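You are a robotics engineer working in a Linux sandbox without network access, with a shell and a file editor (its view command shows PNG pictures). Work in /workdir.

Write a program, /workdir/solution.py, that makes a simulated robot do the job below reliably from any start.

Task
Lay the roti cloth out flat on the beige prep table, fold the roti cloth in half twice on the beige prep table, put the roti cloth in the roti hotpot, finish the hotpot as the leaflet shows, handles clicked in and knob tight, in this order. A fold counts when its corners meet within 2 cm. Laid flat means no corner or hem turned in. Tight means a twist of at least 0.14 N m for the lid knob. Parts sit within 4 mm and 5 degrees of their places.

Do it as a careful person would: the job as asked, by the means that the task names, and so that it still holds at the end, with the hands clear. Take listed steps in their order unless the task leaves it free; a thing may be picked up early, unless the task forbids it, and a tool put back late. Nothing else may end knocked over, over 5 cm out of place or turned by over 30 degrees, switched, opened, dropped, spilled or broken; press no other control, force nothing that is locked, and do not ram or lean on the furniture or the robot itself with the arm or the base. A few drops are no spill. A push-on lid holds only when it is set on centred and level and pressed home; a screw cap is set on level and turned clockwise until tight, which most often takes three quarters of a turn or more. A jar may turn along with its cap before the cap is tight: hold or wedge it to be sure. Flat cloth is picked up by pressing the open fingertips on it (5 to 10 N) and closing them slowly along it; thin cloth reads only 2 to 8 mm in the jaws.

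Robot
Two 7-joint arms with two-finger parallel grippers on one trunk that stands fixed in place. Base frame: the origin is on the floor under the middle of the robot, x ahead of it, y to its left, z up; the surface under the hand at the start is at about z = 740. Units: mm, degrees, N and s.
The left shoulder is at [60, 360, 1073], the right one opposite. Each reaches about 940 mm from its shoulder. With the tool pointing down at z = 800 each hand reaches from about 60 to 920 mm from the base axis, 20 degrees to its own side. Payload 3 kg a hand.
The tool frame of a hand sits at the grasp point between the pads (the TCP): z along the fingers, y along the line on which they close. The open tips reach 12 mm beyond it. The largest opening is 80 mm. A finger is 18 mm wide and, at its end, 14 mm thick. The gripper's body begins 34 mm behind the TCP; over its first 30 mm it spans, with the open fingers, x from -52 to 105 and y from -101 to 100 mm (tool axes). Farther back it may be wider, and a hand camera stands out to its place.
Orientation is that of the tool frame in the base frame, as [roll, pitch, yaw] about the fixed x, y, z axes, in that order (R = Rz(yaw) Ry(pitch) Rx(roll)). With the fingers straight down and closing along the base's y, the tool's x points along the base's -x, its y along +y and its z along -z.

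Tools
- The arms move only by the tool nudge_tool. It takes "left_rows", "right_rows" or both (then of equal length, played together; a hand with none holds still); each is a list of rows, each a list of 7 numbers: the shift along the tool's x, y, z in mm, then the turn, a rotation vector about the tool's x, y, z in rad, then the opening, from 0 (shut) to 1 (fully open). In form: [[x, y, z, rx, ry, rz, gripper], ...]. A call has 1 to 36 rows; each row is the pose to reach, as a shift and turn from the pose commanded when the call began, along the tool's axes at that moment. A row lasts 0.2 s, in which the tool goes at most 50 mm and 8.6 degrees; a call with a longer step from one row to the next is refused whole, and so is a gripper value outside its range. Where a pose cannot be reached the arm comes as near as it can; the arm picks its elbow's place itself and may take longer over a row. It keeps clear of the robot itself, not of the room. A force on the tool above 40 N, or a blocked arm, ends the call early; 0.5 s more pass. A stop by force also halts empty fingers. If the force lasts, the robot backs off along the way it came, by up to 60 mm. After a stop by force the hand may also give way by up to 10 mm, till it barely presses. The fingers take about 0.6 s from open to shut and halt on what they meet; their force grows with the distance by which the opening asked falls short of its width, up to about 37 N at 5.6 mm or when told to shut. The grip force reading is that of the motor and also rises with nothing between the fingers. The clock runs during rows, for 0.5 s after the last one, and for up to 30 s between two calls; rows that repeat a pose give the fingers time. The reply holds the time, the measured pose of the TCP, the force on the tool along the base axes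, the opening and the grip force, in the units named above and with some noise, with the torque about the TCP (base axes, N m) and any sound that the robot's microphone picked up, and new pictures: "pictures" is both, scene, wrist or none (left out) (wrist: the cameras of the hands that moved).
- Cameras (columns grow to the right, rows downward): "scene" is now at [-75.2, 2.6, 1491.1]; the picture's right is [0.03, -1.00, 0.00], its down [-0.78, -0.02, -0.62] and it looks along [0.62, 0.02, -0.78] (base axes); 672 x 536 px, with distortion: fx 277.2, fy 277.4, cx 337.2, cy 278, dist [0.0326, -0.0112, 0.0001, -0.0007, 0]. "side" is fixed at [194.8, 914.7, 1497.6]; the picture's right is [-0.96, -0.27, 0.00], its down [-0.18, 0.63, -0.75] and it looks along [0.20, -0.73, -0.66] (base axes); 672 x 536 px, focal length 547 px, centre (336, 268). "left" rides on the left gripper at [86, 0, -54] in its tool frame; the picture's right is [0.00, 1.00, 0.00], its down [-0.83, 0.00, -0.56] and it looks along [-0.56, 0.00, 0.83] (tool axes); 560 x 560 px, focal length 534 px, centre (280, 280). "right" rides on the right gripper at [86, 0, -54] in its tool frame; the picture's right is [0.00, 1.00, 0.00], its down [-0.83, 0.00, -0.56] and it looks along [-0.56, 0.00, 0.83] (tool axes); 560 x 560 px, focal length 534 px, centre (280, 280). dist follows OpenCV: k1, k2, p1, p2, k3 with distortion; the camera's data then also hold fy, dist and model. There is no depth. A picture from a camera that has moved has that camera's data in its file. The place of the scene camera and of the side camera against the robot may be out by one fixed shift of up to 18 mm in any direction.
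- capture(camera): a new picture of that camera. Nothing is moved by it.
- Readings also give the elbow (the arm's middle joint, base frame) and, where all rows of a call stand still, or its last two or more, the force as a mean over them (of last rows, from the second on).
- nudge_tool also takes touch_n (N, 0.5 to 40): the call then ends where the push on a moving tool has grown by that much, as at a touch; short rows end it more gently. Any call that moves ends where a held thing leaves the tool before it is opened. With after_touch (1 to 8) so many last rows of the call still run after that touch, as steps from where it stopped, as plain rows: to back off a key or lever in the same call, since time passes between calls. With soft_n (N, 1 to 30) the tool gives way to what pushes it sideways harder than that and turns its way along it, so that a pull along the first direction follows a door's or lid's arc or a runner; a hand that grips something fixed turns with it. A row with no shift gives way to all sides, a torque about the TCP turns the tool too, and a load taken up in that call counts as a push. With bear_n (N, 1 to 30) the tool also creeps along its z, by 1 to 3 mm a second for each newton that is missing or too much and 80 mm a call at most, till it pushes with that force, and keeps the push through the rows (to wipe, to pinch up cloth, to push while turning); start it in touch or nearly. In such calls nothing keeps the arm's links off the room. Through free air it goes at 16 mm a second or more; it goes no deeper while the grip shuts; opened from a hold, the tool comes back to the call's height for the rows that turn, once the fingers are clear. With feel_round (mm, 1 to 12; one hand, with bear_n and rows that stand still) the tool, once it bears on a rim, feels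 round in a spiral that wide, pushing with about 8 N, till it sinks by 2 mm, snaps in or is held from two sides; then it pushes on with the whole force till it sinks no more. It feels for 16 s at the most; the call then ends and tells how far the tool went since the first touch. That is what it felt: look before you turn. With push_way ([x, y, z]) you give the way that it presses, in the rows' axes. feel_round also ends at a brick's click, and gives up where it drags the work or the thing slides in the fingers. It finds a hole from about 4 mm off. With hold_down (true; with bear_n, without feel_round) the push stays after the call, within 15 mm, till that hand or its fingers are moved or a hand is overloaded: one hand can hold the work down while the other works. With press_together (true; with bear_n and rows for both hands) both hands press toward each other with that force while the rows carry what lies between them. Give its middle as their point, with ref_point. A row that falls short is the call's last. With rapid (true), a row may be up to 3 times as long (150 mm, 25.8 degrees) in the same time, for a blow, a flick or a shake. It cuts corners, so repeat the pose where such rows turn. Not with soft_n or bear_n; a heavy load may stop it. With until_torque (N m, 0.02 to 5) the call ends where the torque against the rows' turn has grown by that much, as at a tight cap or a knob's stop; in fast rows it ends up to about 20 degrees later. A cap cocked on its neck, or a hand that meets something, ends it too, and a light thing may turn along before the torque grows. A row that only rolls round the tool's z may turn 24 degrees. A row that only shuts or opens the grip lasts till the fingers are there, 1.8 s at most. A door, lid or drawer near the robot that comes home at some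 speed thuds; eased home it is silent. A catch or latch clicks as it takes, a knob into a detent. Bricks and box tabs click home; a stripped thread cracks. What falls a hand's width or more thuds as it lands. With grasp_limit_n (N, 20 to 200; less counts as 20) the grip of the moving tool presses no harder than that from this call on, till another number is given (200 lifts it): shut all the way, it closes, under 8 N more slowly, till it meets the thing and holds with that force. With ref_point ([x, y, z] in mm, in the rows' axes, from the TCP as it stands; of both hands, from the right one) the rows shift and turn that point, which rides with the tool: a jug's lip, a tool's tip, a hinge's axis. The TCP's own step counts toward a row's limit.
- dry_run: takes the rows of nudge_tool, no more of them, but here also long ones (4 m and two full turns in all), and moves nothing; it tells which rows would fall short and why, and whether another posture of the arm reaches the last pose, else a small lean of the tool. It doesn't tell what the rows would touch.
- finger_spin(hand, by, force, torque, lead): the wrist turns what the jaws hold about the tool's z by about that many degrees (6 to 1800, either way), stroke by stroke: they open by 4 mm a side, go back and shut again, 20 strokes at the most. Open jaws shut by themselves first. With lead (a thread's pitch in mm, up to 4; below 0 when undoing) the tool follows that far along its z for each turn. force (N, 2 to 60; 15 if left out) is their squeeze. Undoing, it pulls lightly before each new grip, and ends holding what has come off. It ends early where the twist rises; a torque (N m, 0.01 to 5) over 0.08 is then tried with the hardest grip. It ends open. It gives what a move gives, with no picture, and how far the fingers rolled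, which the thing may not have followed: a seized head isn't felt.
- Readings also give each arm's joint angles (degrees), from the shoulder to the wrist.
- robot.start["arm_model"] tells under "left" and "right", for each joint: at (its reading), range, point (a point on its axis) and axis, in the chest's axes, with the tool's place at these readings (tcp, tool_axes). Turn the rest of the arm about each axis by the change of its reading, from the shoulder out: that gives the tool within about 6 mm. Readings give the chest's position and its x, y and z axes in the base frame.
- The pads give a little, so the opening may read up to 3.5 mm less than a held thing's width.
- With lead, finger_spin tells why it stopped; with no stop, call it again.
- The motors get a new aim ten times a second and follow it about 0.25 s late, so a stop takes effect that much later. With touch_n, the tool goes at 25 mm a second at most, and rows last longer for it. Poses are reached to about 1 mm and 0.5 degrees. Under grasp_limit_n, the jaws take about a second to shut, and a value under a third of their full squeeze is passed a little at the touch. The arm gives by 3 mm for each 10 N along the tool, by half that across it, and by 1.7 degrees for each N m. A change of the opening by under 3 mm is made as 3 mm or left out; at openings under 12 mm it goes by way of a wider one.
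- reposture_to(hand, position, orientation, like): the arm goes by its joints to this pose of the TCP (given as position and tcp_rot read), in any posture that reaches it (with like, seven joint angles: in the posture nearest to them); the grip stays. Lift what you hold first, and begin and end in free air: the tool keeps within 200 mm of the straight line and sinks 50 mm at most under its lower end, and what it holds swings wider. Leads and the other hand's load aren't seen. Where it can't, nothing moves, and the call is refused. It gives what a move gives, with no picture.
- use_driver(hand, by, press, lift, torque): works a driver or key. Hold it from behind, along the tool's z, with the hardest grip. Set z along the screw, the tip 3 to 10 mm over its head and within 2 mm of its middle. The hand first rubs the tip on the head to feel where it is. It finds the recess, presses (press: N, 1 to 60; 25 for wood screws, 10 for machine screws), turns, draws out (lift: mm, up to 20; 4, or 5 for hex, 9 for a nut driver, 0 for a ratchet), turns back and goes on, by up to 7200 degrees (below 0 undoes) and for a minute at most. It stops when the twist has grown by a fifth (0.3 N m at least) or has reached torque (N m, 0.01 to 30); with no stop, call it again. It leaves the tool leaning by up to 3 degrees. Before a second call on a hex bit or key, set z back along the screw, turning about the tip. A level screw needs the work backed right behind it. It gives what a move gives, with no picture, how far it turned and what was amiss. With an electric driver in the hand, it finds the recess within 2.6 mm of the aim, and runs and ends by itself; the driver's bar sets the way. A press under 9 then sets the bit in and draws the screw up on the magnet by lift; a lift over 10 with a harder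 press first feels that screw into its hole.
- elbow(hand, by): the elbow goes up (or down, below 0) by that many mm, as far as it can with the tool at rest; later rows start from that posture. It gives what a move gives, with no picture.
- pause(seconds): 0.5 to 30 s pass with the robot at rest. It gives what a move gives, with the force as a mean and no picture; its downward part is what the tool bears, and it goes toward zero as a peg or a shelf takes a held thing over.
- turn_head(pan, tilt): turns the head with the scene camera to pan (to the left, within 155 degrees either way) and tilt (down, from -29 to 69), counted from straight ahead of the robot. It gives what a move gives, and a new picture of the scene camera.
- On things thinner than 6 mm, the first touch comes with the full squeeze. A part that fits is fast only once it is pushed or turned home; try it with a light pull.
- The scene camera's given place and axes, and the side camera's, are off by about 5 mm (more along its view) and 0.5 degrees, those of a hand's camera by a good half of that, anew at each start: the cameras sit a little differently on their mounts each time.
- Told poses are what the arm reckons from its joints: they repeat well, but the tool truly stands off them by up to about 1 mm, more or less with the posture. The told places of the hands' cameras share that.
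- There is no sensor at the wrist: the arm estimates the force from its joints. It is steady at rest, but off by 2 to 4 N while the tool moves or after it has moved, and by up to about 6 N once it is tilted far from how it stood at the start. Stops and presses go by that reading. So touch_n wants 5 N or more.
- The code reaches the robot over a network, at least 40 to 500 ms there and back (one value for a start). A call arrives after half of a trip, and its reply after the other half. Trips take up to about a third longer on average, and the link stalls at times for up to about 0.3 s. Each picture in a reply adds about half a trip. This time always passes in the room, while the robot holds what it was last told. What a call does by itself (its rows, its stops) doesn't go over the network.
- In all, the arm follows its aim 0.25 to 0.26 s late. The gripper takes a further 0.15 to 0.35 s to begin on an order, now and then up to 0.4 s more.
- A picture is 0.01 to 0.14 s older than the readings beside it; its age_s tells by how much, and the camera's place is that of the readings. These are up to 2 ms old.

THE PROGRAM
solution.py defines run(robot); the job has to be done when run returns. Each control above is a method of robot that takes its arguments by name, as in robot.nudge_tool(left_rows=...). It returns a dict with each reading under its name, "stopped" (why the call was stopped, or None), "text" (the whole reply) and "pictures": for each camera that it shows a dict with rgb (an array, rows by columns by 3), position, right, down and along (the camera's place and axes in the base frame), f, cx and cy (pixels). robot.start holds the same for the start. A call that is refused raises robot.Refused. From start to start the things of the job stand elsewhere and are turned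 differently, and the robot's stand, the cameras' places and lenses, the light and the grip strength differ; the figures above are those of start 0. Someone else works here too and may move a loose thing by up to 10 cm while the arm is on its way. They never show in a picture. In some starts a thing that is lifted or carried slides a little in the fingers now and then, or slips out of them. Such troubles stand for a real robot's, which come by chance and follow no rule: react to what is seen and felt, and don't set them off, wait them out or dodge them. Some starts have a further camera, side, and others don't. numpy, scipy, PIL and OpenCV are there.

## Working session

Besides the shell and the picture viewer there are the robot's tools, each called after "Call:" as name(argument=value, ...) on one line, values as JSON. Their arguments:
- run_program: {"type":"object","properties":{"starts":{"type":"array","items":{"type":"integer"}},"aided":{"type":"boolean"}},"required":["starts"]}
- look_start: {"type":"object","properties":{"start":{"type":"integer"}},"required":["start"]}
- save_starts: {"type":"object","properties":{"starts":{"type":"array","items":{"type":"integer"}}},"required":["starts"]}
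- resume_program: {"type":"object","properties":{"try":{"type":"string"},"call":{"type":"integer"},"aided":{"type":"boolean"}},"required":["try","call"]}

Start 0 reads:
time_s: 0.0
left_position: [526.0, 91.9, 1017.5]
left_tcp_rot: [-180.0, 0.0, -179.9]
left_ft_force: [0.0, 0.0, 0.0]
left_torque: [0.0, 0.0, 0.0]
left_finger_gap: 80.0
left_grasp_force: 0.1
left_joint angles: [24.3, 1.8, 5.7, 124.7, -0.2, 53.6, 30.1]
left_elbow: [140.0, 315.2, 1386.0]
right_position: [617.0, -314.0, 1012.4]
right_tcp_rot: [-180.0, -0.1, -180.0]
right_ft_force: [0.0, 0.0, 0.0]
right_torque: [0.0, 0.0, 0.0]
right_finger_gap: 80.0
right_grasp_force: 0.0
right_joint angles: [5.7, 5.5, -1.0, 120.7, 0.2, 53.9, 4.5]
right_elbow: [171.9, -350.0, 1380.2]
chest position: [0.0, -0.0, 1072.9]
chest axes: [[1.0, 0.0004, 0.0], [-0.0004, 1.0, 0.0], [0.0, 0.0, 1.0]]
head pan, tilt: [1.7, 51.6]
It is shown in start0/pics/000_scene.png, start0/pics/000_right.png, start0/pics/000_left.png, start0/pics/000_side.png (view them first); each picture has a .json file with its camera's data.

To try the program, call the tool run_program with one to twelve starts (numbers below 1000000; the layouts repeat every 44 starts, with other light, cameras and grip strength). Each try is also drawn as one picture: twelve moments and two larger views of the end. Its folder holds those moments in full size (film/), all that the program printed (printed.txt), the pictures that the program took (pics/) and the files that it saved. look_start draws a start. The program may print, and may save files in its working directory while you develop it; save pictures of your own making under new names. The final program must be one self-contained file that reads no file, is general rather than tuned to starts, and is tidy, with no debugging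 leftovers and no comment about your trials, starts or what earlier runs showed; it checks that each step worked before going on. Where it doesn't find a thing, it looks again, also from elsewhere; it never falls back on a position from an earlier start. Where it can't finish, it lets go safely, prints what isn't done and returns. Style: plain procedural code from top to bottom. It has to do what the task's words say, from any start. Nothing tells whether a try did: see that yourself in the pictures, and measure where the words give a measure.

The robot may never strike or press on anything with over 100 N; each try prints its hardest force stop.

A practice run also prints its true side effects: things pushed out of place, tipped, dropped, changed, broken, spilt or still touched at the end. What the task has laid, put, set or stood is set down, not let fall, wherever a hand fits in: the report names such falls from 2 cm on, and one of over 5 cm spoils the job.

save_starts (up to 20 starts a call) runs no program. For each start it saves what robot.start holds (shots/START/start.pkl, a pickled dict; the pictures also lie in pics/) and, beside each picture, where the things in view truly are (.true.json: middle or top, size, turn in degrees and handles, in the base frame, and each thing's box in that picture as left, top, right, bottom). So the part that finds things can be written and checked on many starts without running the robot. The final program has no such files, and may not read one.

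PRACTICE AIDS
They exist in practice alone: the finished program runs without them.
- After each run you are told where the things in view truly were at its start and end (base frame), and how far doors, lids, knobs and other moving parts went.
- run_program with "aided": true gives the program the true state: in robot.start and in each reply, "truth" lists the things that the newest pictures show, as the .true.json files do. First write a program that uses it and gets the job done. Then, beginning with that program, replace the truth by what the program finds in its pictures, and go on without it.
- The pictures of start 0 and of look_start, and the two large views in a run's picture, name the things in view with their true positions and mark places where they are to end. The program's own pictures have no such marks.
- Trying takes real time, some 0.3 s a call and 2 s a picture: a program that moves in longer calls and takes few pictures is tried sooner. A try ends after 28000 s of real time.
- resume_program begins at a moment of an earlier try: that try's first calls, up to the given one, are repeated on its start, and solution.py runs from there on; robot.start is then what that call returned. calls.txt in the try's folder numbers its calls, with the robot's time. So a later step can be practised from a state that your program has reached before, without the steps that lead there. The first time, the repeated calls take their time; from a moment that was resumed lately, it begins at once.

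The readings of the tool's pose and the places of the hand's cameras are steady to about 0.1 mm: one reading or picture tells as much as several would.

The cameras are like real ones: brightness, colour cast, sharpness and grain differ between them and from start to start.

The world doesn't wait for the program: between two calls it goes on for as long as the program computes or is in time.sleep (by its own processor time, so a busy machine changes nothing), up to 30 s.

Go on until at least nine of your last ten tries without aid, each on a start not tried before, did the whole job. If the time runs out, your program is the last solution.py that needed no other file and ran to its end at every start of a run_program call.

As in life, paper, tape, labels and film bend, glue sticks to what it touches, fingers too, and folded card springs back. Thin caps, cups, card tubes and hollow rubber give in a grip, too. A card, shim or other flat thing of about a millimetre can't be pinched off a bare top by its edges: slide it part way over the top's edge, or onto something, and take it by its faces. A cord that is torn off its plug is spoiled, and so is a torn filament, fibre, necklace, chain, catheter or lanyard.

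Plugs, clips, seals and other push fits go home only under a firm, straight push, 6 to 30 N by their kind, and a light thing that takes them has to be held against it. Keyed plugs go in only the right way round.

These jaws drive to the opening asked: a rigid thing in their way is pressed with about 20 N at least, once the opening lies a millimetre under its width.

```bash
cd /workdir; ls -laR . | head -50; cat start0/pics/*.json; nproc; free -g; python3 -c "import numpy, scipy, cv2; print(numpy.__version__, scipy.__version__, cv2.__version__)"
```

```text
.:
total 16
drwxr-xr-x  4 agent agent 4096 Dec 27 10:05 .
drwxr-xr-x 22 root  root  4096 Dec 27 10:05 ..
drwxr-xr-x  2 agent agent 4096 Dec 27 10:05 pics
drwxr-xr-x  3 agent agent 4096 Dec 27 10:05 start0

./pics:
total 8
drwxr-xr-x 2 agent agent 4096 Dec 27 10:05 .
drwxr-xr-x 4 agent agent 4096 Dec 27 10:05 ..

./start0:
total 12
drwxr-xr-x 3 agent agent 4096 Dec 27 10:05 .
drwxr-xr-x 4 agent agent 4096 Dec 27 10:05 ..
drwxr-xr-x 2 agent agent 4096 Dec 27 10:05 pics

./start0/pics:
total 1784
drwxr-xr-x 2 agent agent   4096 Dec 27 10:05 .
drwxr-xr-x 3 agent agent   4096 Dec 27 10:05 ..
-rw-r--r-- 1 agent agent    193 Jan  1  1970 000_left.json
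-rw-r--r-- 1 agent agent 333962 Jan  1  1970 000_left.png
-rw-r--r-- 1 agent agent    193 Jan  1  1970 000_right.json
-rw-r--r-- 1 agent agent 379741 Jan  1  1970 000_right.png
-rw-r--r-- 1 agent agent    272 Jan  1  1970 000_scene.json
-rw-r--r-- 1 agent agent 495477 Jan  1  1970 000_scene.png
-rw-r--r-- 1 agent agent    196 Jan  1  1970 000_side.json
-rw-r--r-- 1 agent agent 586531 Jan  1  1970 000_side.png
{"position": [439.1, 92.4, 1071.8], "right": [-0.0022, 1.0, -0.0009], "down": [0.8274, 0.0023, 0.5616], "along": [0.5616, 0.0006, -0.8274], "f": 533.8, "cx": 280.0, "cy": 280.0, "age_s": 0.035}{"position": [530.1, -314.5, 1065.7], "right": [-0.0015, 1.0, -0.0003], "down": [0.8278, 0.0014, 0.561], "along": [0.561, 0.0006, -0.8278], "f": 533.8, "cx": 280.0, "cy": 280.0, "age_s": 0.017}{"position": [-75.2, 2.6, 1491.1], "right": [0.0297, -0.9996, 0.0], "down": [-0.7836, -0.0233, -0.6208], "along": [0.6205, 0.0184, -0.784], "f": 277.2, "cx": 337.2, "cy": 278.0, "fy": 277.4, "dist": [0.0326, -0.0112, 0.0001, -0.0007, 0], "model": "radial", "age_s": 0.034}{"position": [194.8, 914.7, 1497.6], "right": [-0.9637, -0.2668, 0.0], "down": [-0.1757, 0.6345, -0.7527], "along": [0.2008, -0.7254, -0.6584], "f": 546.6, "cx": 336.0, "cy": 268.0, "age_s": 0.09}2
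               total        used        free      shared  buff/cache   available
Mem:               3           0           3           0           0           3
Swap:              0           0           0
2.3.5 1.16.1 4.12.0
```

View /workdir/start0/pics/000_scene.png

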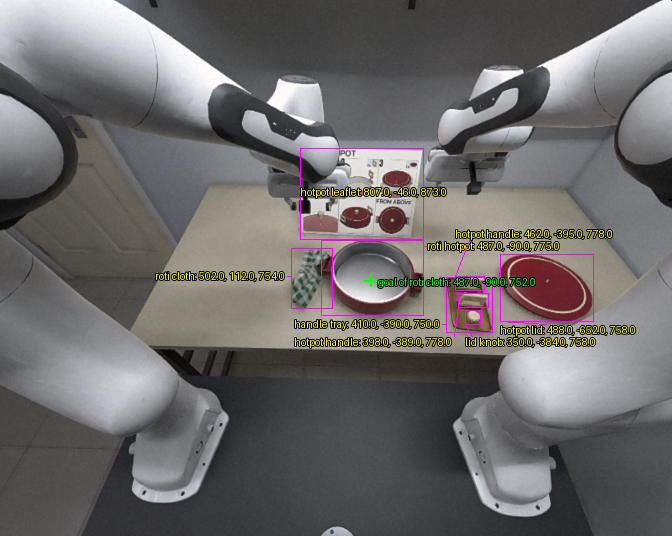

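View /workdir/start0/pics/000_right.png

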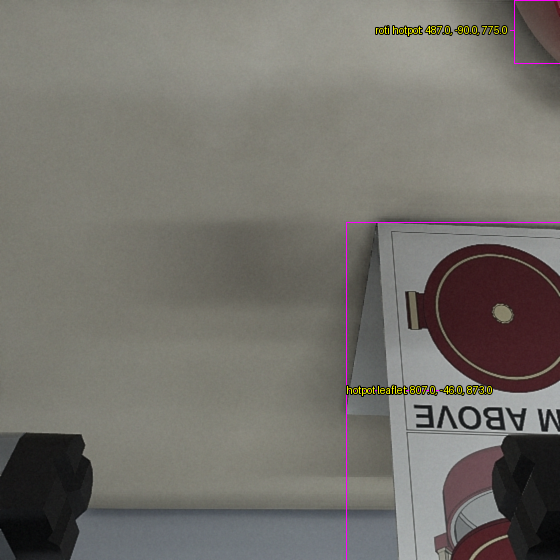

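View /workdir/start0/pics/000_left.png

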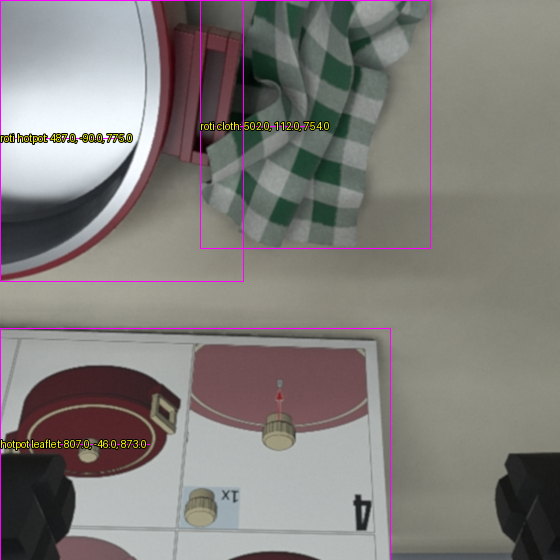

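View /workdir/start0/pics/000_side.png

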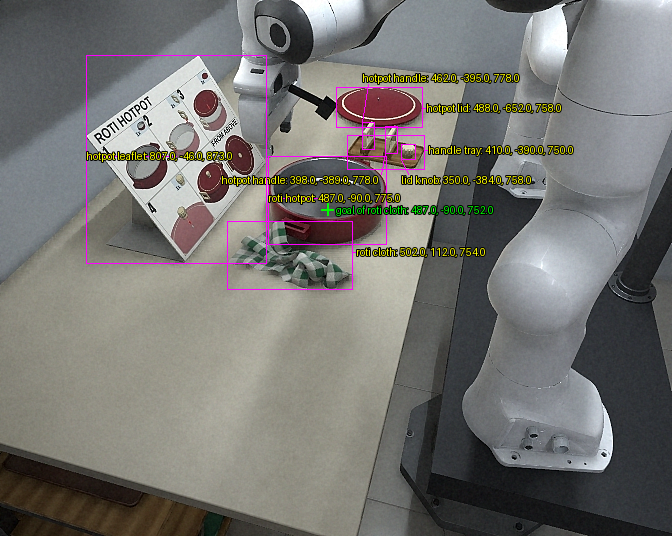

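Call:
save_starts(starts=[0,1,2,3,4,5,6,7,8,9,10,11,12,13,14,15,16,17,18,19])

```text
shots/0: start.pkl, pics/000_scene.true.json, pics/000_right.true.json, pics/000_left.true.json, pics/000_side.true.json
shots/1: start.pkl, pics/000_scene.true.json, pics/000_right.true.json, pics/000_left.true.json, pics/000_side.true.json
shots/2: start.pkl, pics/000_scene.true.json, pics/000_right.true.json, pics/000_left.true.json, pics/000_side.true.json
shots/3: start.pkl, pics/000_scene.true.json, pics/000_right.true.json, pics/000_left.true.json, pics/000_side.true.json
shots/4: start.pkl, pics/000_scene.true.json, pics/000_right.true.json, pics/000_left.true.json, pics/000_side.true.json
shots/5: start.pkl, pics/000_scene.true.json, pics/000_right.true.json, pics/000_left.true.json, pics/000_side.true.json
shots/6: start.pkl, pics/000_scene.true.json, pics/000_right.true.json, pics/000_left.true.json, pics/000_side.true.json
shots/7: start.pkl, pics/000_scene.true.json, pics/000_right.true.json, pics/000_left.true.json, pics/000_side.true.json
shots/8: start.pkl, pics/000_scene.true.json, pics/000_right.true.json, pics/000_left.true.json, pics/000_side.true.json
shots/9: start.pkl, pics/000_scene.true.json, pics/000_right.true.json, pics/000_left.true.json, pics/000_side.true.json
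shots/10: start.pkl, pics/000_scene.true.json, pics/000_right.true.json, pics/000_left.true.json, pics/000_side.true.json
shots/11: start.pkl, pics/000_scene.true.json, pics/000_right.true.json, pics/000_left.true.json, pics/000_side.true.json
shots/12: start.pkl, pics/000_scene.true.json, pics/000_right.true.json, pics/000_left.true.json, pics/000_side.true.json
shots/13: start.pkl, pics/000_scene.true.json, pics/000_right.true.json, pics/000_left.true.json, pics/000_side.true.json
shots/14: start.pkl, pics/000_scene.true.json, pics/000_right.true.json, pics/000_left.true.json, pics/000_side.true.json
shots/15: start.pkl, pics/000_scene.true.json, pics/000_right.true.json, pics/000_left.true.json, pics/000_side.true.json
shots/16: start.pkl, pics/000_scene.true.json, pics/000_right.true.json, pics/000_left.true.json, pics/000_side.true.json
shots/17: start.pkl, pics/000_scene.true.json, pics/000_right.true.json, pics/000_left.true.json, pics/000_side.true.json
shots/18: start.pkl, pics/000_scene.true.json, pics/000_right.true.json, pics/000_left.true.json, pics/000_side.true.json
shots/19: start.pkl, pics/000_scene.true.json, pics/000_right.true.json, pics/000_left.true.json, pics/000_side.true.json
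```

Call:
look_start(start=1)

```text
time_s: 0.0
left_position: [604.6, 117.2, 1042.4]
left_tcp_rot: [180.0, 0.0, 180.0]
left_ft_force: [0.0, 0.0, 0.0]
left_torque: [0.0, 0.0, 0.0]
left_finger_gap: 80.0
left_grasp_force: 0.1
left_joint angles: [19.5, 9.8, 4.8, 110.3, -0.9, 60.0, 24.7]
left_elbow: [185.0, 308.9, 1370.1]
right_position: [545.5, -354.4, 1021.6]
right_tcp_rot: [-180.0, -0.1, 180.0]
right_ft_force: [0.0, 0.0, 0.0]
right_torque: [0.0, 0.0, 0.0]
right_finger_gap: 80.0
right_grasp_force: 0.0
right_joint angles: [0.0, -7.1, 0.6, 134.5, 0.1, 52.7, 0.6]
right_elbow: [103.2, -359.0, 1397.1]
chest position: [-0.0, -0.0, 1072.8]
chest axes: [[1.0, 0.0004, 0.0], [-0.0004, 1.0, 0.0], [0.0, 0.0, 1.0]]
head pan, tilt: [0.8, 49.1]
pictures: runs/002_start1/pics/000_scene.png, runs/002_start1/pics/000_right.png, runs/002_start1/pics/000_left.png, runs/002_start1/pics/000_side.png
```

```bash
cd /workdir; ls shots/0 shots/0/pics; cat shots/0/pics/000_scene.true.json; echo; python3 -c "
import pickle
d=pickle.load(open('shots/0/start.pkl','rb'))
for k,v in d.items():
    if k=='pictures':
        for c,p in v.items(): print(c,{a:(b if a!='rgb' else b.shape) for a,b in p.items()})
    else: print(k,repr(v))
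"
```

```text
shots/0:
pics
start.pkl

shots/0/pics:
000_left.json
000_left.png
000_left.true.json
000_right.json
000_right.png
000_right.true.json
000_scene.json
000_scene.png
000_scene.true.json
000_side.json
000_side.png
000_side.true.json
{"time_s": 0.0, "things": [{"name": "roti cloth", "centre": [502.0, 112.0, 754.0], "corners": [[374.0, 117.0, 746.0], [597.0, 44.0, 751.0], [635.0, 146.0, 741.0], [397.0, 155.0, 742.0]], "top_z": 803.0, "own_corners": [[405.0, 108.0, 741.0], [485.0, 157.0, 741.0], [635.0, 146.0, 741.0], [540.0, 54.0, 803.0]], "lies_open": 0.29, "box": [291, 248, 332, 308]}, {"name": "beige prep table", "top": [645.0, -180.0, 740.0], "size": [1580.0, 780.0], "yaw": -90.0}, {"name": "roti hotpot", "top": [487.0, -90.0, 752.0], "size": [176.0, 176.0], "yaw": 168.0}, {"name": "roti hotpot", "centre": [487.0, -90.0, 775.0], "size": [264.0, 320.0, 70.0], "yaw": 168.0, "tilt": 0, "foot_top_z": [740.0, 810.0], "box": [321, 240, 423, 315]}, {"name": "hotpot lid", "centre": [488.0, -652.0, 758.0], "size": [264.0, 264.0, 36.0], "yaw": 89.0, "tilt": 0, "foot_top_z": [740.0, 776.0], "box": [500, 254, 593, 321]}, {"name": "lid knob", "centre": [350.0, -384.0, 758.0], "size": [36.0, 36.0, 29.0], "yaw": -96.0, "tilt": 0, "foot_top_z": [744.0, 773.0], "box": [465, 310, 480, 324]}, {"name": "hotpot handle", "centre": [398.0, -389.0, 778.0], "size": [68.0, 14.0, 62.0], "yaw": -96.0, "tilt": 0, "foot_top_z": [747.0, 809.0], "box": [458, 293, 488, 307]}, {"name": "hotpot handle", "centre": [462.0, -395.0, 778.0], "size": [68.0, 14.0, 62.0], "yaw": -96.0, "tilt": 0, "foot_top_z": [747.0, 809.0], "box": [455, 276, 484, 290]}, {"name": "handle tray", "centre": [410.0, -390.0, 750.0], "size": [110.0, 190.0, 21.0], "yaw": -96.0, "tilt": 0, "foot_top_z": [740.0, 761.0], "box":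 [446, 277, 492, 332]}, {"name": "hotpot leaflet", "centre": [807.0, -46.0, 873.0], "size": [420.0, 193.0, 265.0], "yaw": -92.0, "tilt": 0, "foot_top_z": [740.0, 1005.0], "box": [300, 148, 423, 239]}]}
stopped None
text 'time_s: 0.0\nleft_position: [526.0, 91.9, 1017.5]\nleft_tcp_rot: [-180.0, 0.0, -179.9]\nleft_ft_force: [0.0, 0.0, 0.0]\nleft_torque: [0.0, 0.0, 0.0]\nleft_finger_gap: 80.0\nleft_grasp_force: 0.1\nleft_joint angles: [24.3, 1.8, 5.7, 124.7, -0.2, 53.6, 30.1]\nleft_elbow: [140.0, 315.2, 1386.0]\nright_position: [617.0, -314.0, 1012.4]\nright_tcp_rot: [-180.0, -0.1, -180.0]\nright_ft_force: [0.0, 0.0, 0.0]\nright_torque: [0.0, 0.0, 0.0]\nright_finger_gap: 80.0\nright_grasp_force: 0.0\nright_joint angles: [5.7, 5.5, -1.0, 120.7, 0.2, 53.9, 4.5]\nright_elbow: [171.9, -350.0, 1380.2]\nchest position: [0.0, -0.0, 1072.9]\nchest axes: [[1.0, 0.0004, 0.0], [-0.0004, 1.0, 0.0], [0.0, 0.0, 1.0]]\nhead pan, tilt: [1.7, 51.6]'
time_s 0.0
left_position [526.0, 91.9, 1017.5]
left_tcp_rot [-180.0, 0.0, -179.9]
left_ft_force [0.0, 0.0, 0.0]
left_torque [0.0, 0.0, 0.0]
left_finger_gap 80.0
left_grasp_force 0.1
left_joint angles [24.3, 1.8, 5.7, 124.7, -0.2, 53.6, 30.1]
left_elbow [140.0, 315.2, 1386.0]
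right_position [617.0, -314.0, 1012.4]
right_tcp_rot [-180.0, -0.1, -180.0]
right_ft_force [0.0, 0.0, 0.0]
right_torque [0.0, 0.0, 0.0]
right_finger_gap 80.0
right_grasp_force 0.0
right_joint angles [5.7, 5.5, -1.0, 120.7, 0.2, 53.9, 4.5]
right_elbow [171.9, -350.0, 1380.2]
chest position [0.0, -0.0, 1072.9]
chest axes [[1.0, 0.0004, 0.0], [-0.0004, 1.0, 0.0], [0.0, 0.0, 1.0]]
head pan, tilt [1.7, 51.6]
scene {'position': array([ -75.2,    2.6, 1491.1]), 'right': array([ 0.0297, -0.9996,  0.    ]), 'down': array([-0.7836, -0.0233, -0.6208]), 'along': array([ 0.6205,  0.0184, -0.784 ]), 'f': 277.2, 'cx': 337.2, 'cy': 278.0, 'fy': 277.4, 'dist': array([ 0.0326, -0.0112,  0.0001, -0.0007,  0.    ]), 'model': 'radial', 'age_s': 0.034, 'rgb': (536, 672, 3)}
right {'position': array([ 530.1, -314.5, 1065.7]), 'right': array([-1.5e-03,  1.0e+00, -3.0e-04]), 'down': array([0.8278, 0.0014, 0.561 ]), 'along': array([ 5.610e-01,  6.000e-04, -8.278e-01]), 'f': 533.8, 'cx': 280.0, 'cy': 280.0, 'age_s': 0.017, 'rgb': (560, 560, 3)}
left {'position': array([ 439.1,   92.4, 1071.8]), 'right': array([-2.2e-03,  1.0e+00, -9.0e-04]), 'down': array([0.8274, 0.0023, 0.5616]), 'along': array([ 5.616e-01,  6.000e-04, -8.274e-01]), 'f': 533.8, 'cx': 280.0, 'cy': 280.0, 'age_s': 0.035, 'rgb': (560, 560, 3)}
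side {'position': array([ 194.8,  914.7, 1497.6]), 'right': array([-0.9637, -0.2668,  0.    ]), 'down': array([-0.1757,  0.6345, -0.7527]), 'along': array([ 0.2008, -0.7254, -0.6584]), 'f': 546.6, 'cx': 336.0, 'cy': 268.0, 'age_s': 0.09, 'rgb': (536, 672, 3)}
arm_model {'left': {'at': [24.28, 1.76, 5.68, 124.69, -0.22, 53.59, 30.14], 'range': [[-164.0, 164.0], [-99.0, 99.0], [-164.0, 164.0], [6.0, 174.0], [-164.0, 164.0], [-33.0, 179.0], [-209.0, 119.0]], 'point': [[60.0, 360.0, 0.0], [60.0, 360.0, 0.0], [68.8, 356.0, 315.9], [140.3, 314.8, 313.3], [450.1, 135.7, 151.6], [450.1, 135.7, 151.6], [526.2, 91.6, 44.5]], 'axis': [[0.0, 0.0, -1.0], [0.4112, 0.9116, 0.0], [-0.028, 0.0126, -0.9995], [0.4994, 0.8664, -0.003], [-0.6961, 0.4033, 0.594], [0.5014, 0.8652, 0.0001], [0.0005, -0.0003, 1.0]], 'slides': [False, False, False, False, False, False, False], 'tcp': [526.2, 91.6, -55.5], 'tool_axes': [[-1.0, -0.0008, 0.0005], [-0.0008, 1.0, 0.0003], [-0.0005, 0.0003, -1.0]]}, 'right': {'at': [5.7, 5.47, -1.04, 120.73, 0.19, 53.86, 4.54], 'range': [[-164.0, 164.0], [-99.0, 99.0], [-164.0, 164.0], [6.0, 174.0], [-164.0, 164.0], [-33.0, 179.0], [-209.0, 119.0]], 'point': [[60.0, -360.0, 0.0], [60.0, -360.0, 0.0], [90.0, -357.0, 314.6], [171.9, -350.3, 306.7], [529.3, -321.5, 146.4], [529.3, -321.5, 146.4], [616.9, -314.4, 39.3]], 'axis': [[0.0, 0.0, 1.0], [-0.0993, 0.9951, 0.0], [0.0949, 0.0095, 0.9954], [-0.0813, 0.9967, -0.0017], [0.8043, 0.0646, -0.5907], [-0.0794, 0.9968, 0.001], [-0.0012, 0.0009, -1.0]], 'slides': [False, False, False, False, False, False, False], 'tcp': [616.7, -314.3, -60.7], 'tool_axes': [[-1.0, -0.0002, 0.0012], [-0.0002, 1.0, 0.0009], [-0.0012, 0.0009, -1.0]]}}
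```

Call:
save_starts(starts=[20,21,22,23,24,25,26,27,28,29,30,31,32,33,34,35,36,37,38,39])

```text
shots/20: start.pkl, pics/000_scene.true.json, pics/000_right.true.json, pics/000_left.true.json, pics/000_side.true.json
shots/21: start.pkl, pics/000_scene.true.json, pics/000_right.true.json, pics/000_left.true.json, pics/000_side.true.json
shots/22: start.pkl, pics/000_scene.true.json, pics/000_right.true.json, pics/000_left.true.json, pics/000_side.true.json
shots/23: start.pkl, pics/000_scene.true.json, pics/000_right.true.json, pics/000_left.true.json, pics/000_side.true.json
shots/24: start.pkl, pics/000_scene.true.json, pics/000_right.true.json, pics/000_left.true.json, pics/000_side.true.json
shots/25: start.pkl, pics/000_scene.true.json, pics/000_right.true.json, pics/000_left.true.json, pics/000_side.true.json
shots/26: start.pkl, pics/000_scene.true.json, pics/000_right.true.json, pics/000_left.true.json, pics/000_side.true.json
shots/27: start.pkl, pics/000_scene.true.json, pics/000_right.true.json, pics/000_left.true.json, pics/000_side.true.json
shots/28: start.pkl, pics/000_scene.true.json, pics/000_right.true.json, pics/000_left.true.json, pics/000_side.true.json
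shots/29: start.pkl, pics/000_scene.true.json, pics/000_right.true.json, pics/000_left.true.json, pics/000_side.true.json
shots/30: start.pkl, pics/000_scene.true.json, pics/000_right.true.json, pics/000_left.true.json, pics/000_side.true.json
shots/31: start.pkl, pics/000_scene.true.json, pics/000_right.true.json, pics/000_left.true.json, pics/000_side.true.json
shots/32: start.pkl, pics/000_scene.true.json, pics/000_right.true.json, pics/000_left.true.json, pics/000_side.true.json
shots/33: start.pkl, pics/000_scene.true.json, pics/000_right.true.json, pics/000_left.true.json, pics/000_side.true.json
shots/34: start.pkl, pics/000_scene.true.json, pics/000_right.true.json, pics/000_left.true.json, pics/000_side.true.json
shots/35: start.pkl, pics/000_scene.true.json, pics/000_right.true.json, pics/000_left.true.json, pics/000_side.true.json
shots/36: start.pkl, pics/000_scene.true.json, pics/000_right.true.json, pics/000_left.true.json, pics/000_side.true.json
shots/37: start.pkl, pics/000_scene.true.json, pics/000_right.true.json, pics/000_left.true.json, pics/000_side.true.json
shots/38: start.pkl, pics/000_scene.true.json, pics/000_right.true.json, pics/000_left.true.json, pics/000_side.true.json
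shots/39: start.pkl, pics/000_scene.true.json, pics/000_right.true.json, pics/000_left.true.json, pics/000_side.true.json
```

```bash
cd /workdir; mkdir -p dev; cat > dev/summ.py <<'E'
import json,glob,pickle,os
for s in range(44):
    f=f'shots/{s}/pics/000_scene.true.json'
    if not os.path.exists(f): continue
    t=json.load(open(f))['things']
    d=pickle.load(open(f'shots/{s}/start.pkl','rb'))
    print('==',s,list(d['pictures']),d['left_position'],d['right_position'],d['head pan, tilt'],d['chest position'])
    for x in t:
        print('   ',x['name'],x.get('centre',x.get('top')),x.get('size'),x.get('yaw'),x.get('lies_open',''),x.get('top_z',''))
E
python3 dev/summ.py | head -140
python3 - <<'E'
import cv2,numpy as np
for k in range(0,40,12):
    ims=[]
    for s in range(k,k+12):
        im=cv2.imread(f'/workdir/shots/{s}/pics/000_scene.png') if s<40 else np.zeros((536,672,3),np.uint8)
        im=im[110:400,60:660].copy()
        cv2.putText(im,str(s),(5,25),0,0.8,(0,255,255),2)
        ims.append(im)
    cv2.imwrite(f'/workdir/dev/m{k}.png',np.vstack([np.hstack(ims[i:i+3]) for i in range(0,12,3)]))
E
```

```text
== 0 ['scene', 'right', 'left', 'side'] [526.0, 91.9, 1017.5] [617.0, -314.0, 1012.4] [1.7, 51.6] [0.0, -0.0, 1072.9]
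    roti cloth [502.0, 112.0, 754.0] None None 0.29 803.0
    beige prep table [645.0, -180.0, 740.0] [1580.0, 780.0] -90.0  
    roti hotpot [487.0, -90.0, 752.0] [176.0, 176.0] 168.0  
    roti hotpot [487.0, -90.0, 775.0] [264.0, 320.0, 70.0] 168.0  
    hotpot lid [488.0, -652.0, 758.0] [264.0, 264.0, 36.0] 89.0  
    lid knob [350.0, -384.0, 758.0] [36.0, 36.0, 29.0] -96.0  
    hotpot handle [398.0, -389.0, 778.0] [68.0, 14.0, 62.0] -96.0  
    hotpot handle [462.0, -395.0, 778.0] [68.0, 14.0, 62.0] -96.0  
    handle tray [410.0, -390.0, 750.0] [110.0, 190.0, 21.0] -96.0  
    hotpot leaflet [807.0, -46.0, 873.0] [420.0, 193.0, 265.0] -92.0  
== 1 ['scene', 'right', 'left', 'side'] [604.6, 117.2, 1042.4] [545.5, -354.4, 1021.6] [0.8, 49.1] [-0.0, -0.0, 1072.8]
    roti cloth [619.0, 146.0, 754.0] None None 0.34 784.0
    beige prep table [745.0, -180.0, 740.0] [1580.0, 780.0] -90.0  
    roti hotpot [572.0, -145.0, 752.0] [176.0, 176.0] -91.0  
    roti hotpot [572.0, -145.0, 775.0] [264.0, 320.0, 70.0] -91.0  
    hotpot lid [613.0, -685.0, 758.0] [264.0, 264.0, 36.0] 37.0  
    lid knob [446.0, -397.0, 758.0] [36.0, 36.0, 29.0] -90.0  
    hotpot handle [494.0, -397.0, 778.0] [68.0, 14.0, 62.0] -90.0  
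    hotpot handle [558.0, -397.0, 778.0] [68.0, 14.0, 62.0] -90.0  
    handle tray [506.0, -397.0, 750.0] [110.0, 190.0, 21.0] -90.0  
    hotpot leaflet [888.0, 20.0, 873.0] [420.0, 193.0, 265.0] -85.0  
== 2 ['scene', 'right', 'left', 'side'] [499.7, 123.3, 1080.4] [538.4, -311.2, 1014.2] [-2.2, 53.1] [0.3, 0.1, 1072.9]
    roti cloth [456.0, 64.0, 763.0] None None 0.29 818.0
    beige prep table [645.0, -180.0, 740.0] [1580.0, 780.0] -90.0  
    roti hotpot [498.0, -133.0, 752.0] [176.0, 176.0] -164.0  
    roti hotpot [498.0, -133.0, 775.0] [264.0, 320.0, 70.0] -164.0  
    hotpot lid [427.0, -714.0, 758.0] [264.0, 264.0, 36.0] 55.0  
    lid knob [385.0, -400.0, 758.0] [36.0, 36.0, 29.0] -90.0  
    hotpot handle [433.0, -400.0, 778.0] [68.0, 14.0, 62.0] -90.0  
    hotpot handle [497.0, -400.0, 778.0] [68.0, 14.0, 62.0] -90.0  
    handle tray [445.0, -400.0, 750.0] [110.0, 190.0, 21.0] -90.0  
    hotpot leaflet [811.0, -6.0, 873.0] [420.0, 193.0, 265.0] -87.0  
== 3 ['scene', 'right', 'left', 'side'] [487.3, 224.4, 1062.3] [633.8, -275.6, 1088.7] [2.5, 47.5] [-0.2, 0.2, 1072.8]
    roti cloth [624.0, 142.0, 755.0] None None 0.26 785.0
    beige prep table [795.0, -130.0, 740.0] [1580.0, 780.0] -90.0  
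    roti hotpot [611.0, -30.0, 752.0] [176.0, 176.0] -100.0  
    roti hotpot [611.0, -30.0, 775.0] [264.0, 320.0, 70.0] -100.0  
    hotpot lid [685.0, -647.0, 758.0] [264.0, 264.0, 36.0] -152.0  
    lid knob [508.0, -288.0, 758.0] [36.0, 36.0, 29.0] -99.0  
    hotpot handle [556.0, -296.0, 778.0] [68.0, 14.0, 62.0] -99.0  
    hotpot handle [619.0, -306.0, 778.0] [68.0, 14.0, 62.0] -99.0  
    handle tray [568.0, -298.0, 750.0] [110.0, 190.0, 21.0] -99.0  
== 4 ['scene', 'right', 'left', 'side'] [678.9, 159.2, 1099.4] [582.0, -298.4, 1066.1] [-0.1, 52.9] [0.1, -0.0, 1073.0]
    roti cloth [416.0, 126.0, 751.0] None None 0.37 784.0
    beige prep table [645.0, -180.0, 740.0] [1580.0, 780.0] -90.0  
    roti hotpot [454.0, -100.0, 752.0] [176.0, 176.0] 91.0  
    roti hotpot [454.0, -100.0, 775.0] [264.0, 320.0, 70.0] 91.0  
    hotpot lid [473.0, -692.0, 758.0] [264.0, 264.0, 36.0] 85.0  
    lid knob [384.0, -369.0, 758.0] [36.0, 36.0, 29.0] -72.0  
    hotpot handle [430.0, -354.0, 778.0] [68.0, 14.0, 62.0] -72.0  
    hotpot handle [491.0, -335.0, 778.0] [68.0, 14.0, 62.0] -72.0  
    handle tray [442.0, -351.0, 750.0] [110.0, 190.0, 21.0] -72.0  
    hotpot leaflet [803.0, -31.0, 873.0] [420.0, 193.0, 265.0] -76.0  
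    mould tray [900.0, 50.0, 1463.0] [190.0, 270.0, 26.0] -90.0  
== 5 ['scene', 'right', 'left', 'side'] [567.1, 217.5, 1087.0] [638.1, -267.8, 1010.0] [3.7, 53.2] [0.1, 0.1, 1073.0]
    roti cloth [552.0, 181.0, 753.0] None None 0.39 781.0
    beige prep table [645.0, -130.0, 740.0] [1580.0, 780.0] -90.0  
    roti hotpot [472.0, -30.0, 752.0] [176.0, 176.0] -146.0  
    roti hotpot [472.0, -30.0, 775.0] [264.0, 320.0, 70.0] -146.0  
    hotpot lid [459.0, -643.0, 758.0] [264.0, 264.0, 36.0] -175.0  
    lid knob [399.0, -344.0, 758.0] [36.0, 36.0, 29.0] -97.0  
    hotpot handle [446.0, -349.0, 778.0] [68.0, 14.0, 62.0] -97.0  
    hotpot handle [510.0, -356.0, 778.0] [68.0, 14.0, 62.0] -97.0  
    handle tray [458.0, -350.0, 750.0] [110.0, 190.0, 21.0] -97.0  
    hotpot leaflet [804.0, 44.0, 873.0] [420.0, 193.0, 265.0] -90.0  
== 6 ['scene', 'right', 'left', 'side'] [486.9, 282.1, 1093.5] [405.7, -62.5, 1094.9] [-0.5, 55.1] [0.0, -0.0, 1072.9]
    roti cloth [505.0, 249.0, 751.0] None None 0.31 790.0
    beige prep table [645.0, -30.0, 740.0] [1580.0, 780.0] -90.0  
    roti hotpot [486.0, 68.0, 752.0] [176.0, 176.0] 100.0  
    roti hotpot [486.0, 68.0, 775.0] [264.0, 320.0, 70.0] 100.0  
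    hotpot lid [400.0, -535.0, 758.0] [264.0, 264.0, 36.0] -125.0  
    lid knob [343.0, -213.0, 758.0] [36.0, 36.0, 29.0] -96.0  
    hotpot handle [391.0, -218.0, 778.0] [68.0, 14.0, 62.0] -96.0  
    hotpot handle [454.0, -225.0, 778.0] [68.0, 14.0, 62.0] -96.0  
    handle tray [403.0, -219.0, 750.0] [110.0, 190.0, 21.0] -96.0  
    hotpot leaflet [809.0, 116.0, 873.0] [420.0, 193.0, 265.0] -83.0  
== 7 ['scene', 'right', 'left', 'side'] [608.4, 278.1, 1083.6] [529.7, -237.6, 1019.7] [7.4, 48.7] [-0.1, 0.2, 1073.1]
    roti cloth [613.0, 219.0, 751.0] None None 0.36 779.0
    beige prep table [745.0, -80.0, 740.0] [1580.0, 780.0] -90.0  
    roti hotpot [547.0, -14.0, 752.0] [176.0, 176.0] -6.0  
    roti hotpot [547.0, -14.0, 775.0] [264.0, 320.0, 70.0] -6.0  
    hotpot lid [605.0, -573.0, 758.0] [264.0, 264.0, 36.0] 43.0  
    lid knob [469.0, -280.0, 758.0] [36.0, 36.0, 29.0] -89.0  
    hotpot handle [517.0, -279.0, 778.0] [68.0, 14.0, 62.0] -89.0  
    hotpot handle [581.0, -278.0, 778.0] [68.0, 14.0, 62.0] -89.0  
    handle tray [529.0, -279.0, 750.0] [110.0, 190.0, 21.0] -89.0  
    hotpot leaflet [853.0, 91.0, 873.0] [420.0, 193.0, 265.0] -98.0  
== 8 ['scene', 'right', 'left', 'side'] [536.7, 274.4, 1058.1] [560.6, -249.3, 1027.6] [7.8, 55.2] [0.1, 0.1, 1072.9]
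    roti cloth [398.0, 225.0, 752.0] None None 0.35 783.0
    beige prep table [645.0, -80.0, 740.0] [1580.0, 780.0] -90.0  
    roti hotpot [469.0, 8.0, 752.0] [176.0, 176.0] 131.0  
    roti hotpot [469.0, 8.0, 775.0] [264.0, 320.0, 70.0] 131.0  
    hotpot lid [517.0, -590.0, 758.0] [264.0, 264.0, 36.0] 147.0  
    lid knob [382.0, -284.0, 758.0] [36.0, 36.0, 29.0] -97.0  
    hotpot handle [430.0, -290.0, 778.0] [68.0, 14.0, 62.0] -97.0  
    hotpot handle [493.0, -297.0, 778.0] [68.0, 14.0, 62.0] -97.0  
    handle tray [442.0, -291.0, 750.0] [110.0, 190.0, 21.0] -97.0  
    hotpot leaflet [806.0, 83.0, 873.0] [420.0, 193.0, 265.0] -94.0  
== 9 ['scene', 'right', 'left', 'side'] [593.3, 269.9, 1044.7] [518.6, -204.5, 1096.2] [5.1, 55.0] [-0.0, 0.0, 1073.1]
    roti cloth [486.0, 201.0, 756.0] None None 0.31 789.0
    beige prep table [645.0, -80.0, 740.0] [1580.0, 780.0] -90.0  
    roti hotpot [432.0, -3.0, 752.0] [176.0, 176.0] -126.0  
    roti hotpot [432.0, -3.0, 775.0] [264.0, 320.0, 70.0] -126.0  
    hotpot lid [489.0, -641.0, 758.0] [264.0, 264.0, 36.0] -47.0  
    lid knob [396.0, -289.0, 758.0] [36.0, 36.0, 29.0] -86.0  
    hotpot handle [444.0, -286.0, 778.0] [68.0, 14.0, 62.0] -86.0  
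    hotpot handle [508.0, -281.0, 778.0] [68.0, 14.0, 62.0] -86.0  
    hotpot leaflet [754.0, 54.0, 873.0] [420.0, 193.0, 265.0] -90.0  
    handle tray [456.0, -285.0, 750.0] [110.0, 190.0, 21.0] -86.0  
== 10 ['scene', 'right', 'left', 'side'] [575.2, 252.7, 1100.9] [491.5, -259.2, 1072.0] [-2.9, 51.1] [0.1, 0.1, 1073.0]
    roti cloth [548.0, 149.0, 754.0] None None 0.36 791.0
    beige prep table [695.0, -130.0, 740.0] [1580.0, 780.0] -90.0  
    roti hotpot [540.0, -53.0, 752.0] [176.0, 176.0] -99.0  
    roti hotpot [540.0, -53.0, 775.0] [264.0, 320.0, 70.0] -99.0  
    hotpot lid [486.0, -624.0, 758.0] [264.0, 264.0, 36.0] 178.0  
    lid knob [412.0, -356.0, 758.0] [36.0, 36.0, 29.0] -87.0  
    hotpot handle [460.0, -353.0, 778.0] [68.0, 14.0, 62.0] -87.0  
    hotpot handle [523.0, -350.0, 778.0] [68.0, 14.0, 62.0] -87.0  
    handle tray [472.0, -352.0, 750.0] [110.0, 190.0, 21.0] -87.0  
== 11 ['scene', 'right', 'left', 'side'] [628.0, 247.1, 1065.1] [535.5, -287.9, 1101.3] [4.1, 44.7] [0.1, 0.0, 1073.0]
    roti cloth [599.0, 141.0, 752.0] None None 0.32 786.0
    beige prep table [795.0, -130.0, 740.0] [1580.0, 780.0] -90.0  
    roti hotpot [607.0, -68.0, 752.0] [176.0, 176.0] -82.0  
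    roti hotpot [607.0, -68.0, 775.0] [264.0, 320.0, 70.0] -82.0  
    hotpot lid [667.0, -611.0, 758.0] [264.0, 264.0, 36.0] 103.0  
    lid knob [493.0, -318.0, 758.0] [36.0, 36.0, 29.0] -79.0  
    hotpot handle [540.0, -309.0, 778.0] [68.0, 14.0, 62.0] -79.0  
    hotpot handle [603.0, -297.0, 778.0] [68.0, 14.0, 62.0] -79.0  
    handle tray [552.0, -307.0, 750.0] [110.0, 190.0, 21.0] -79.0  
    hotpot leaflet [952.0, 53.0, 873.0] [420.0, 193.0, 265.0] -81.0  
== 12 ['scene', 'right', 'left', 'side'] [580.8, 163.7, 1039.5] [599.4, -244.9, 1050.9] [3.7, 51.5] [-0.1, 0.0, 1073.0]
    roti cloth [462.0, 198.0, 756.0] None None 0.36 787.0
    beige prep table [695.0, -130.0, 740.0] [1580.0, 780.0] -90.0  
    roti hotpot [531.0, -64.0, 752.0] [176.0, 176.0] 64.0  
    roti hotpot [531.0, -64.0, 775.0] [264.0, 320.0, 70.0] 64.0  
    hotpot lid [551.0, -644.0, 758.0] [264.0, 264.0, 36.0] 173.0  
    lid knob [429.0, -354.0, 758.0] [36.0, 36.0, 29.0] -80.0  
    hotpot handle [476.0, -346.0, 778.0] [68.0, 14.0, 62.0] -80.0  
    hotpot handle [539.0, -334.0, 778.0] [68.0, 14.0, 62.0] -80.0  Traceback (most recent call last):
  File "/workdir/dev/summ.py", line 7, in <module>
    print('==',s,list(d['pictures']),d['left_position'],d['right_position'],d['head pan, tilt'],d['chest position'])
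    ~~~~~^^^^^^^^^^^^^^^^^^^^^^^^^^^^^^^^^^^^^^^^^^^^^^^^^^^^^^^^^^^^^^^^^^^^^^^^^^^^^^^^^^^^^^^^^^^^^^^^^^^^^^^^^^^
BrokenPipeError: [Errno 32] Broken pipe
```

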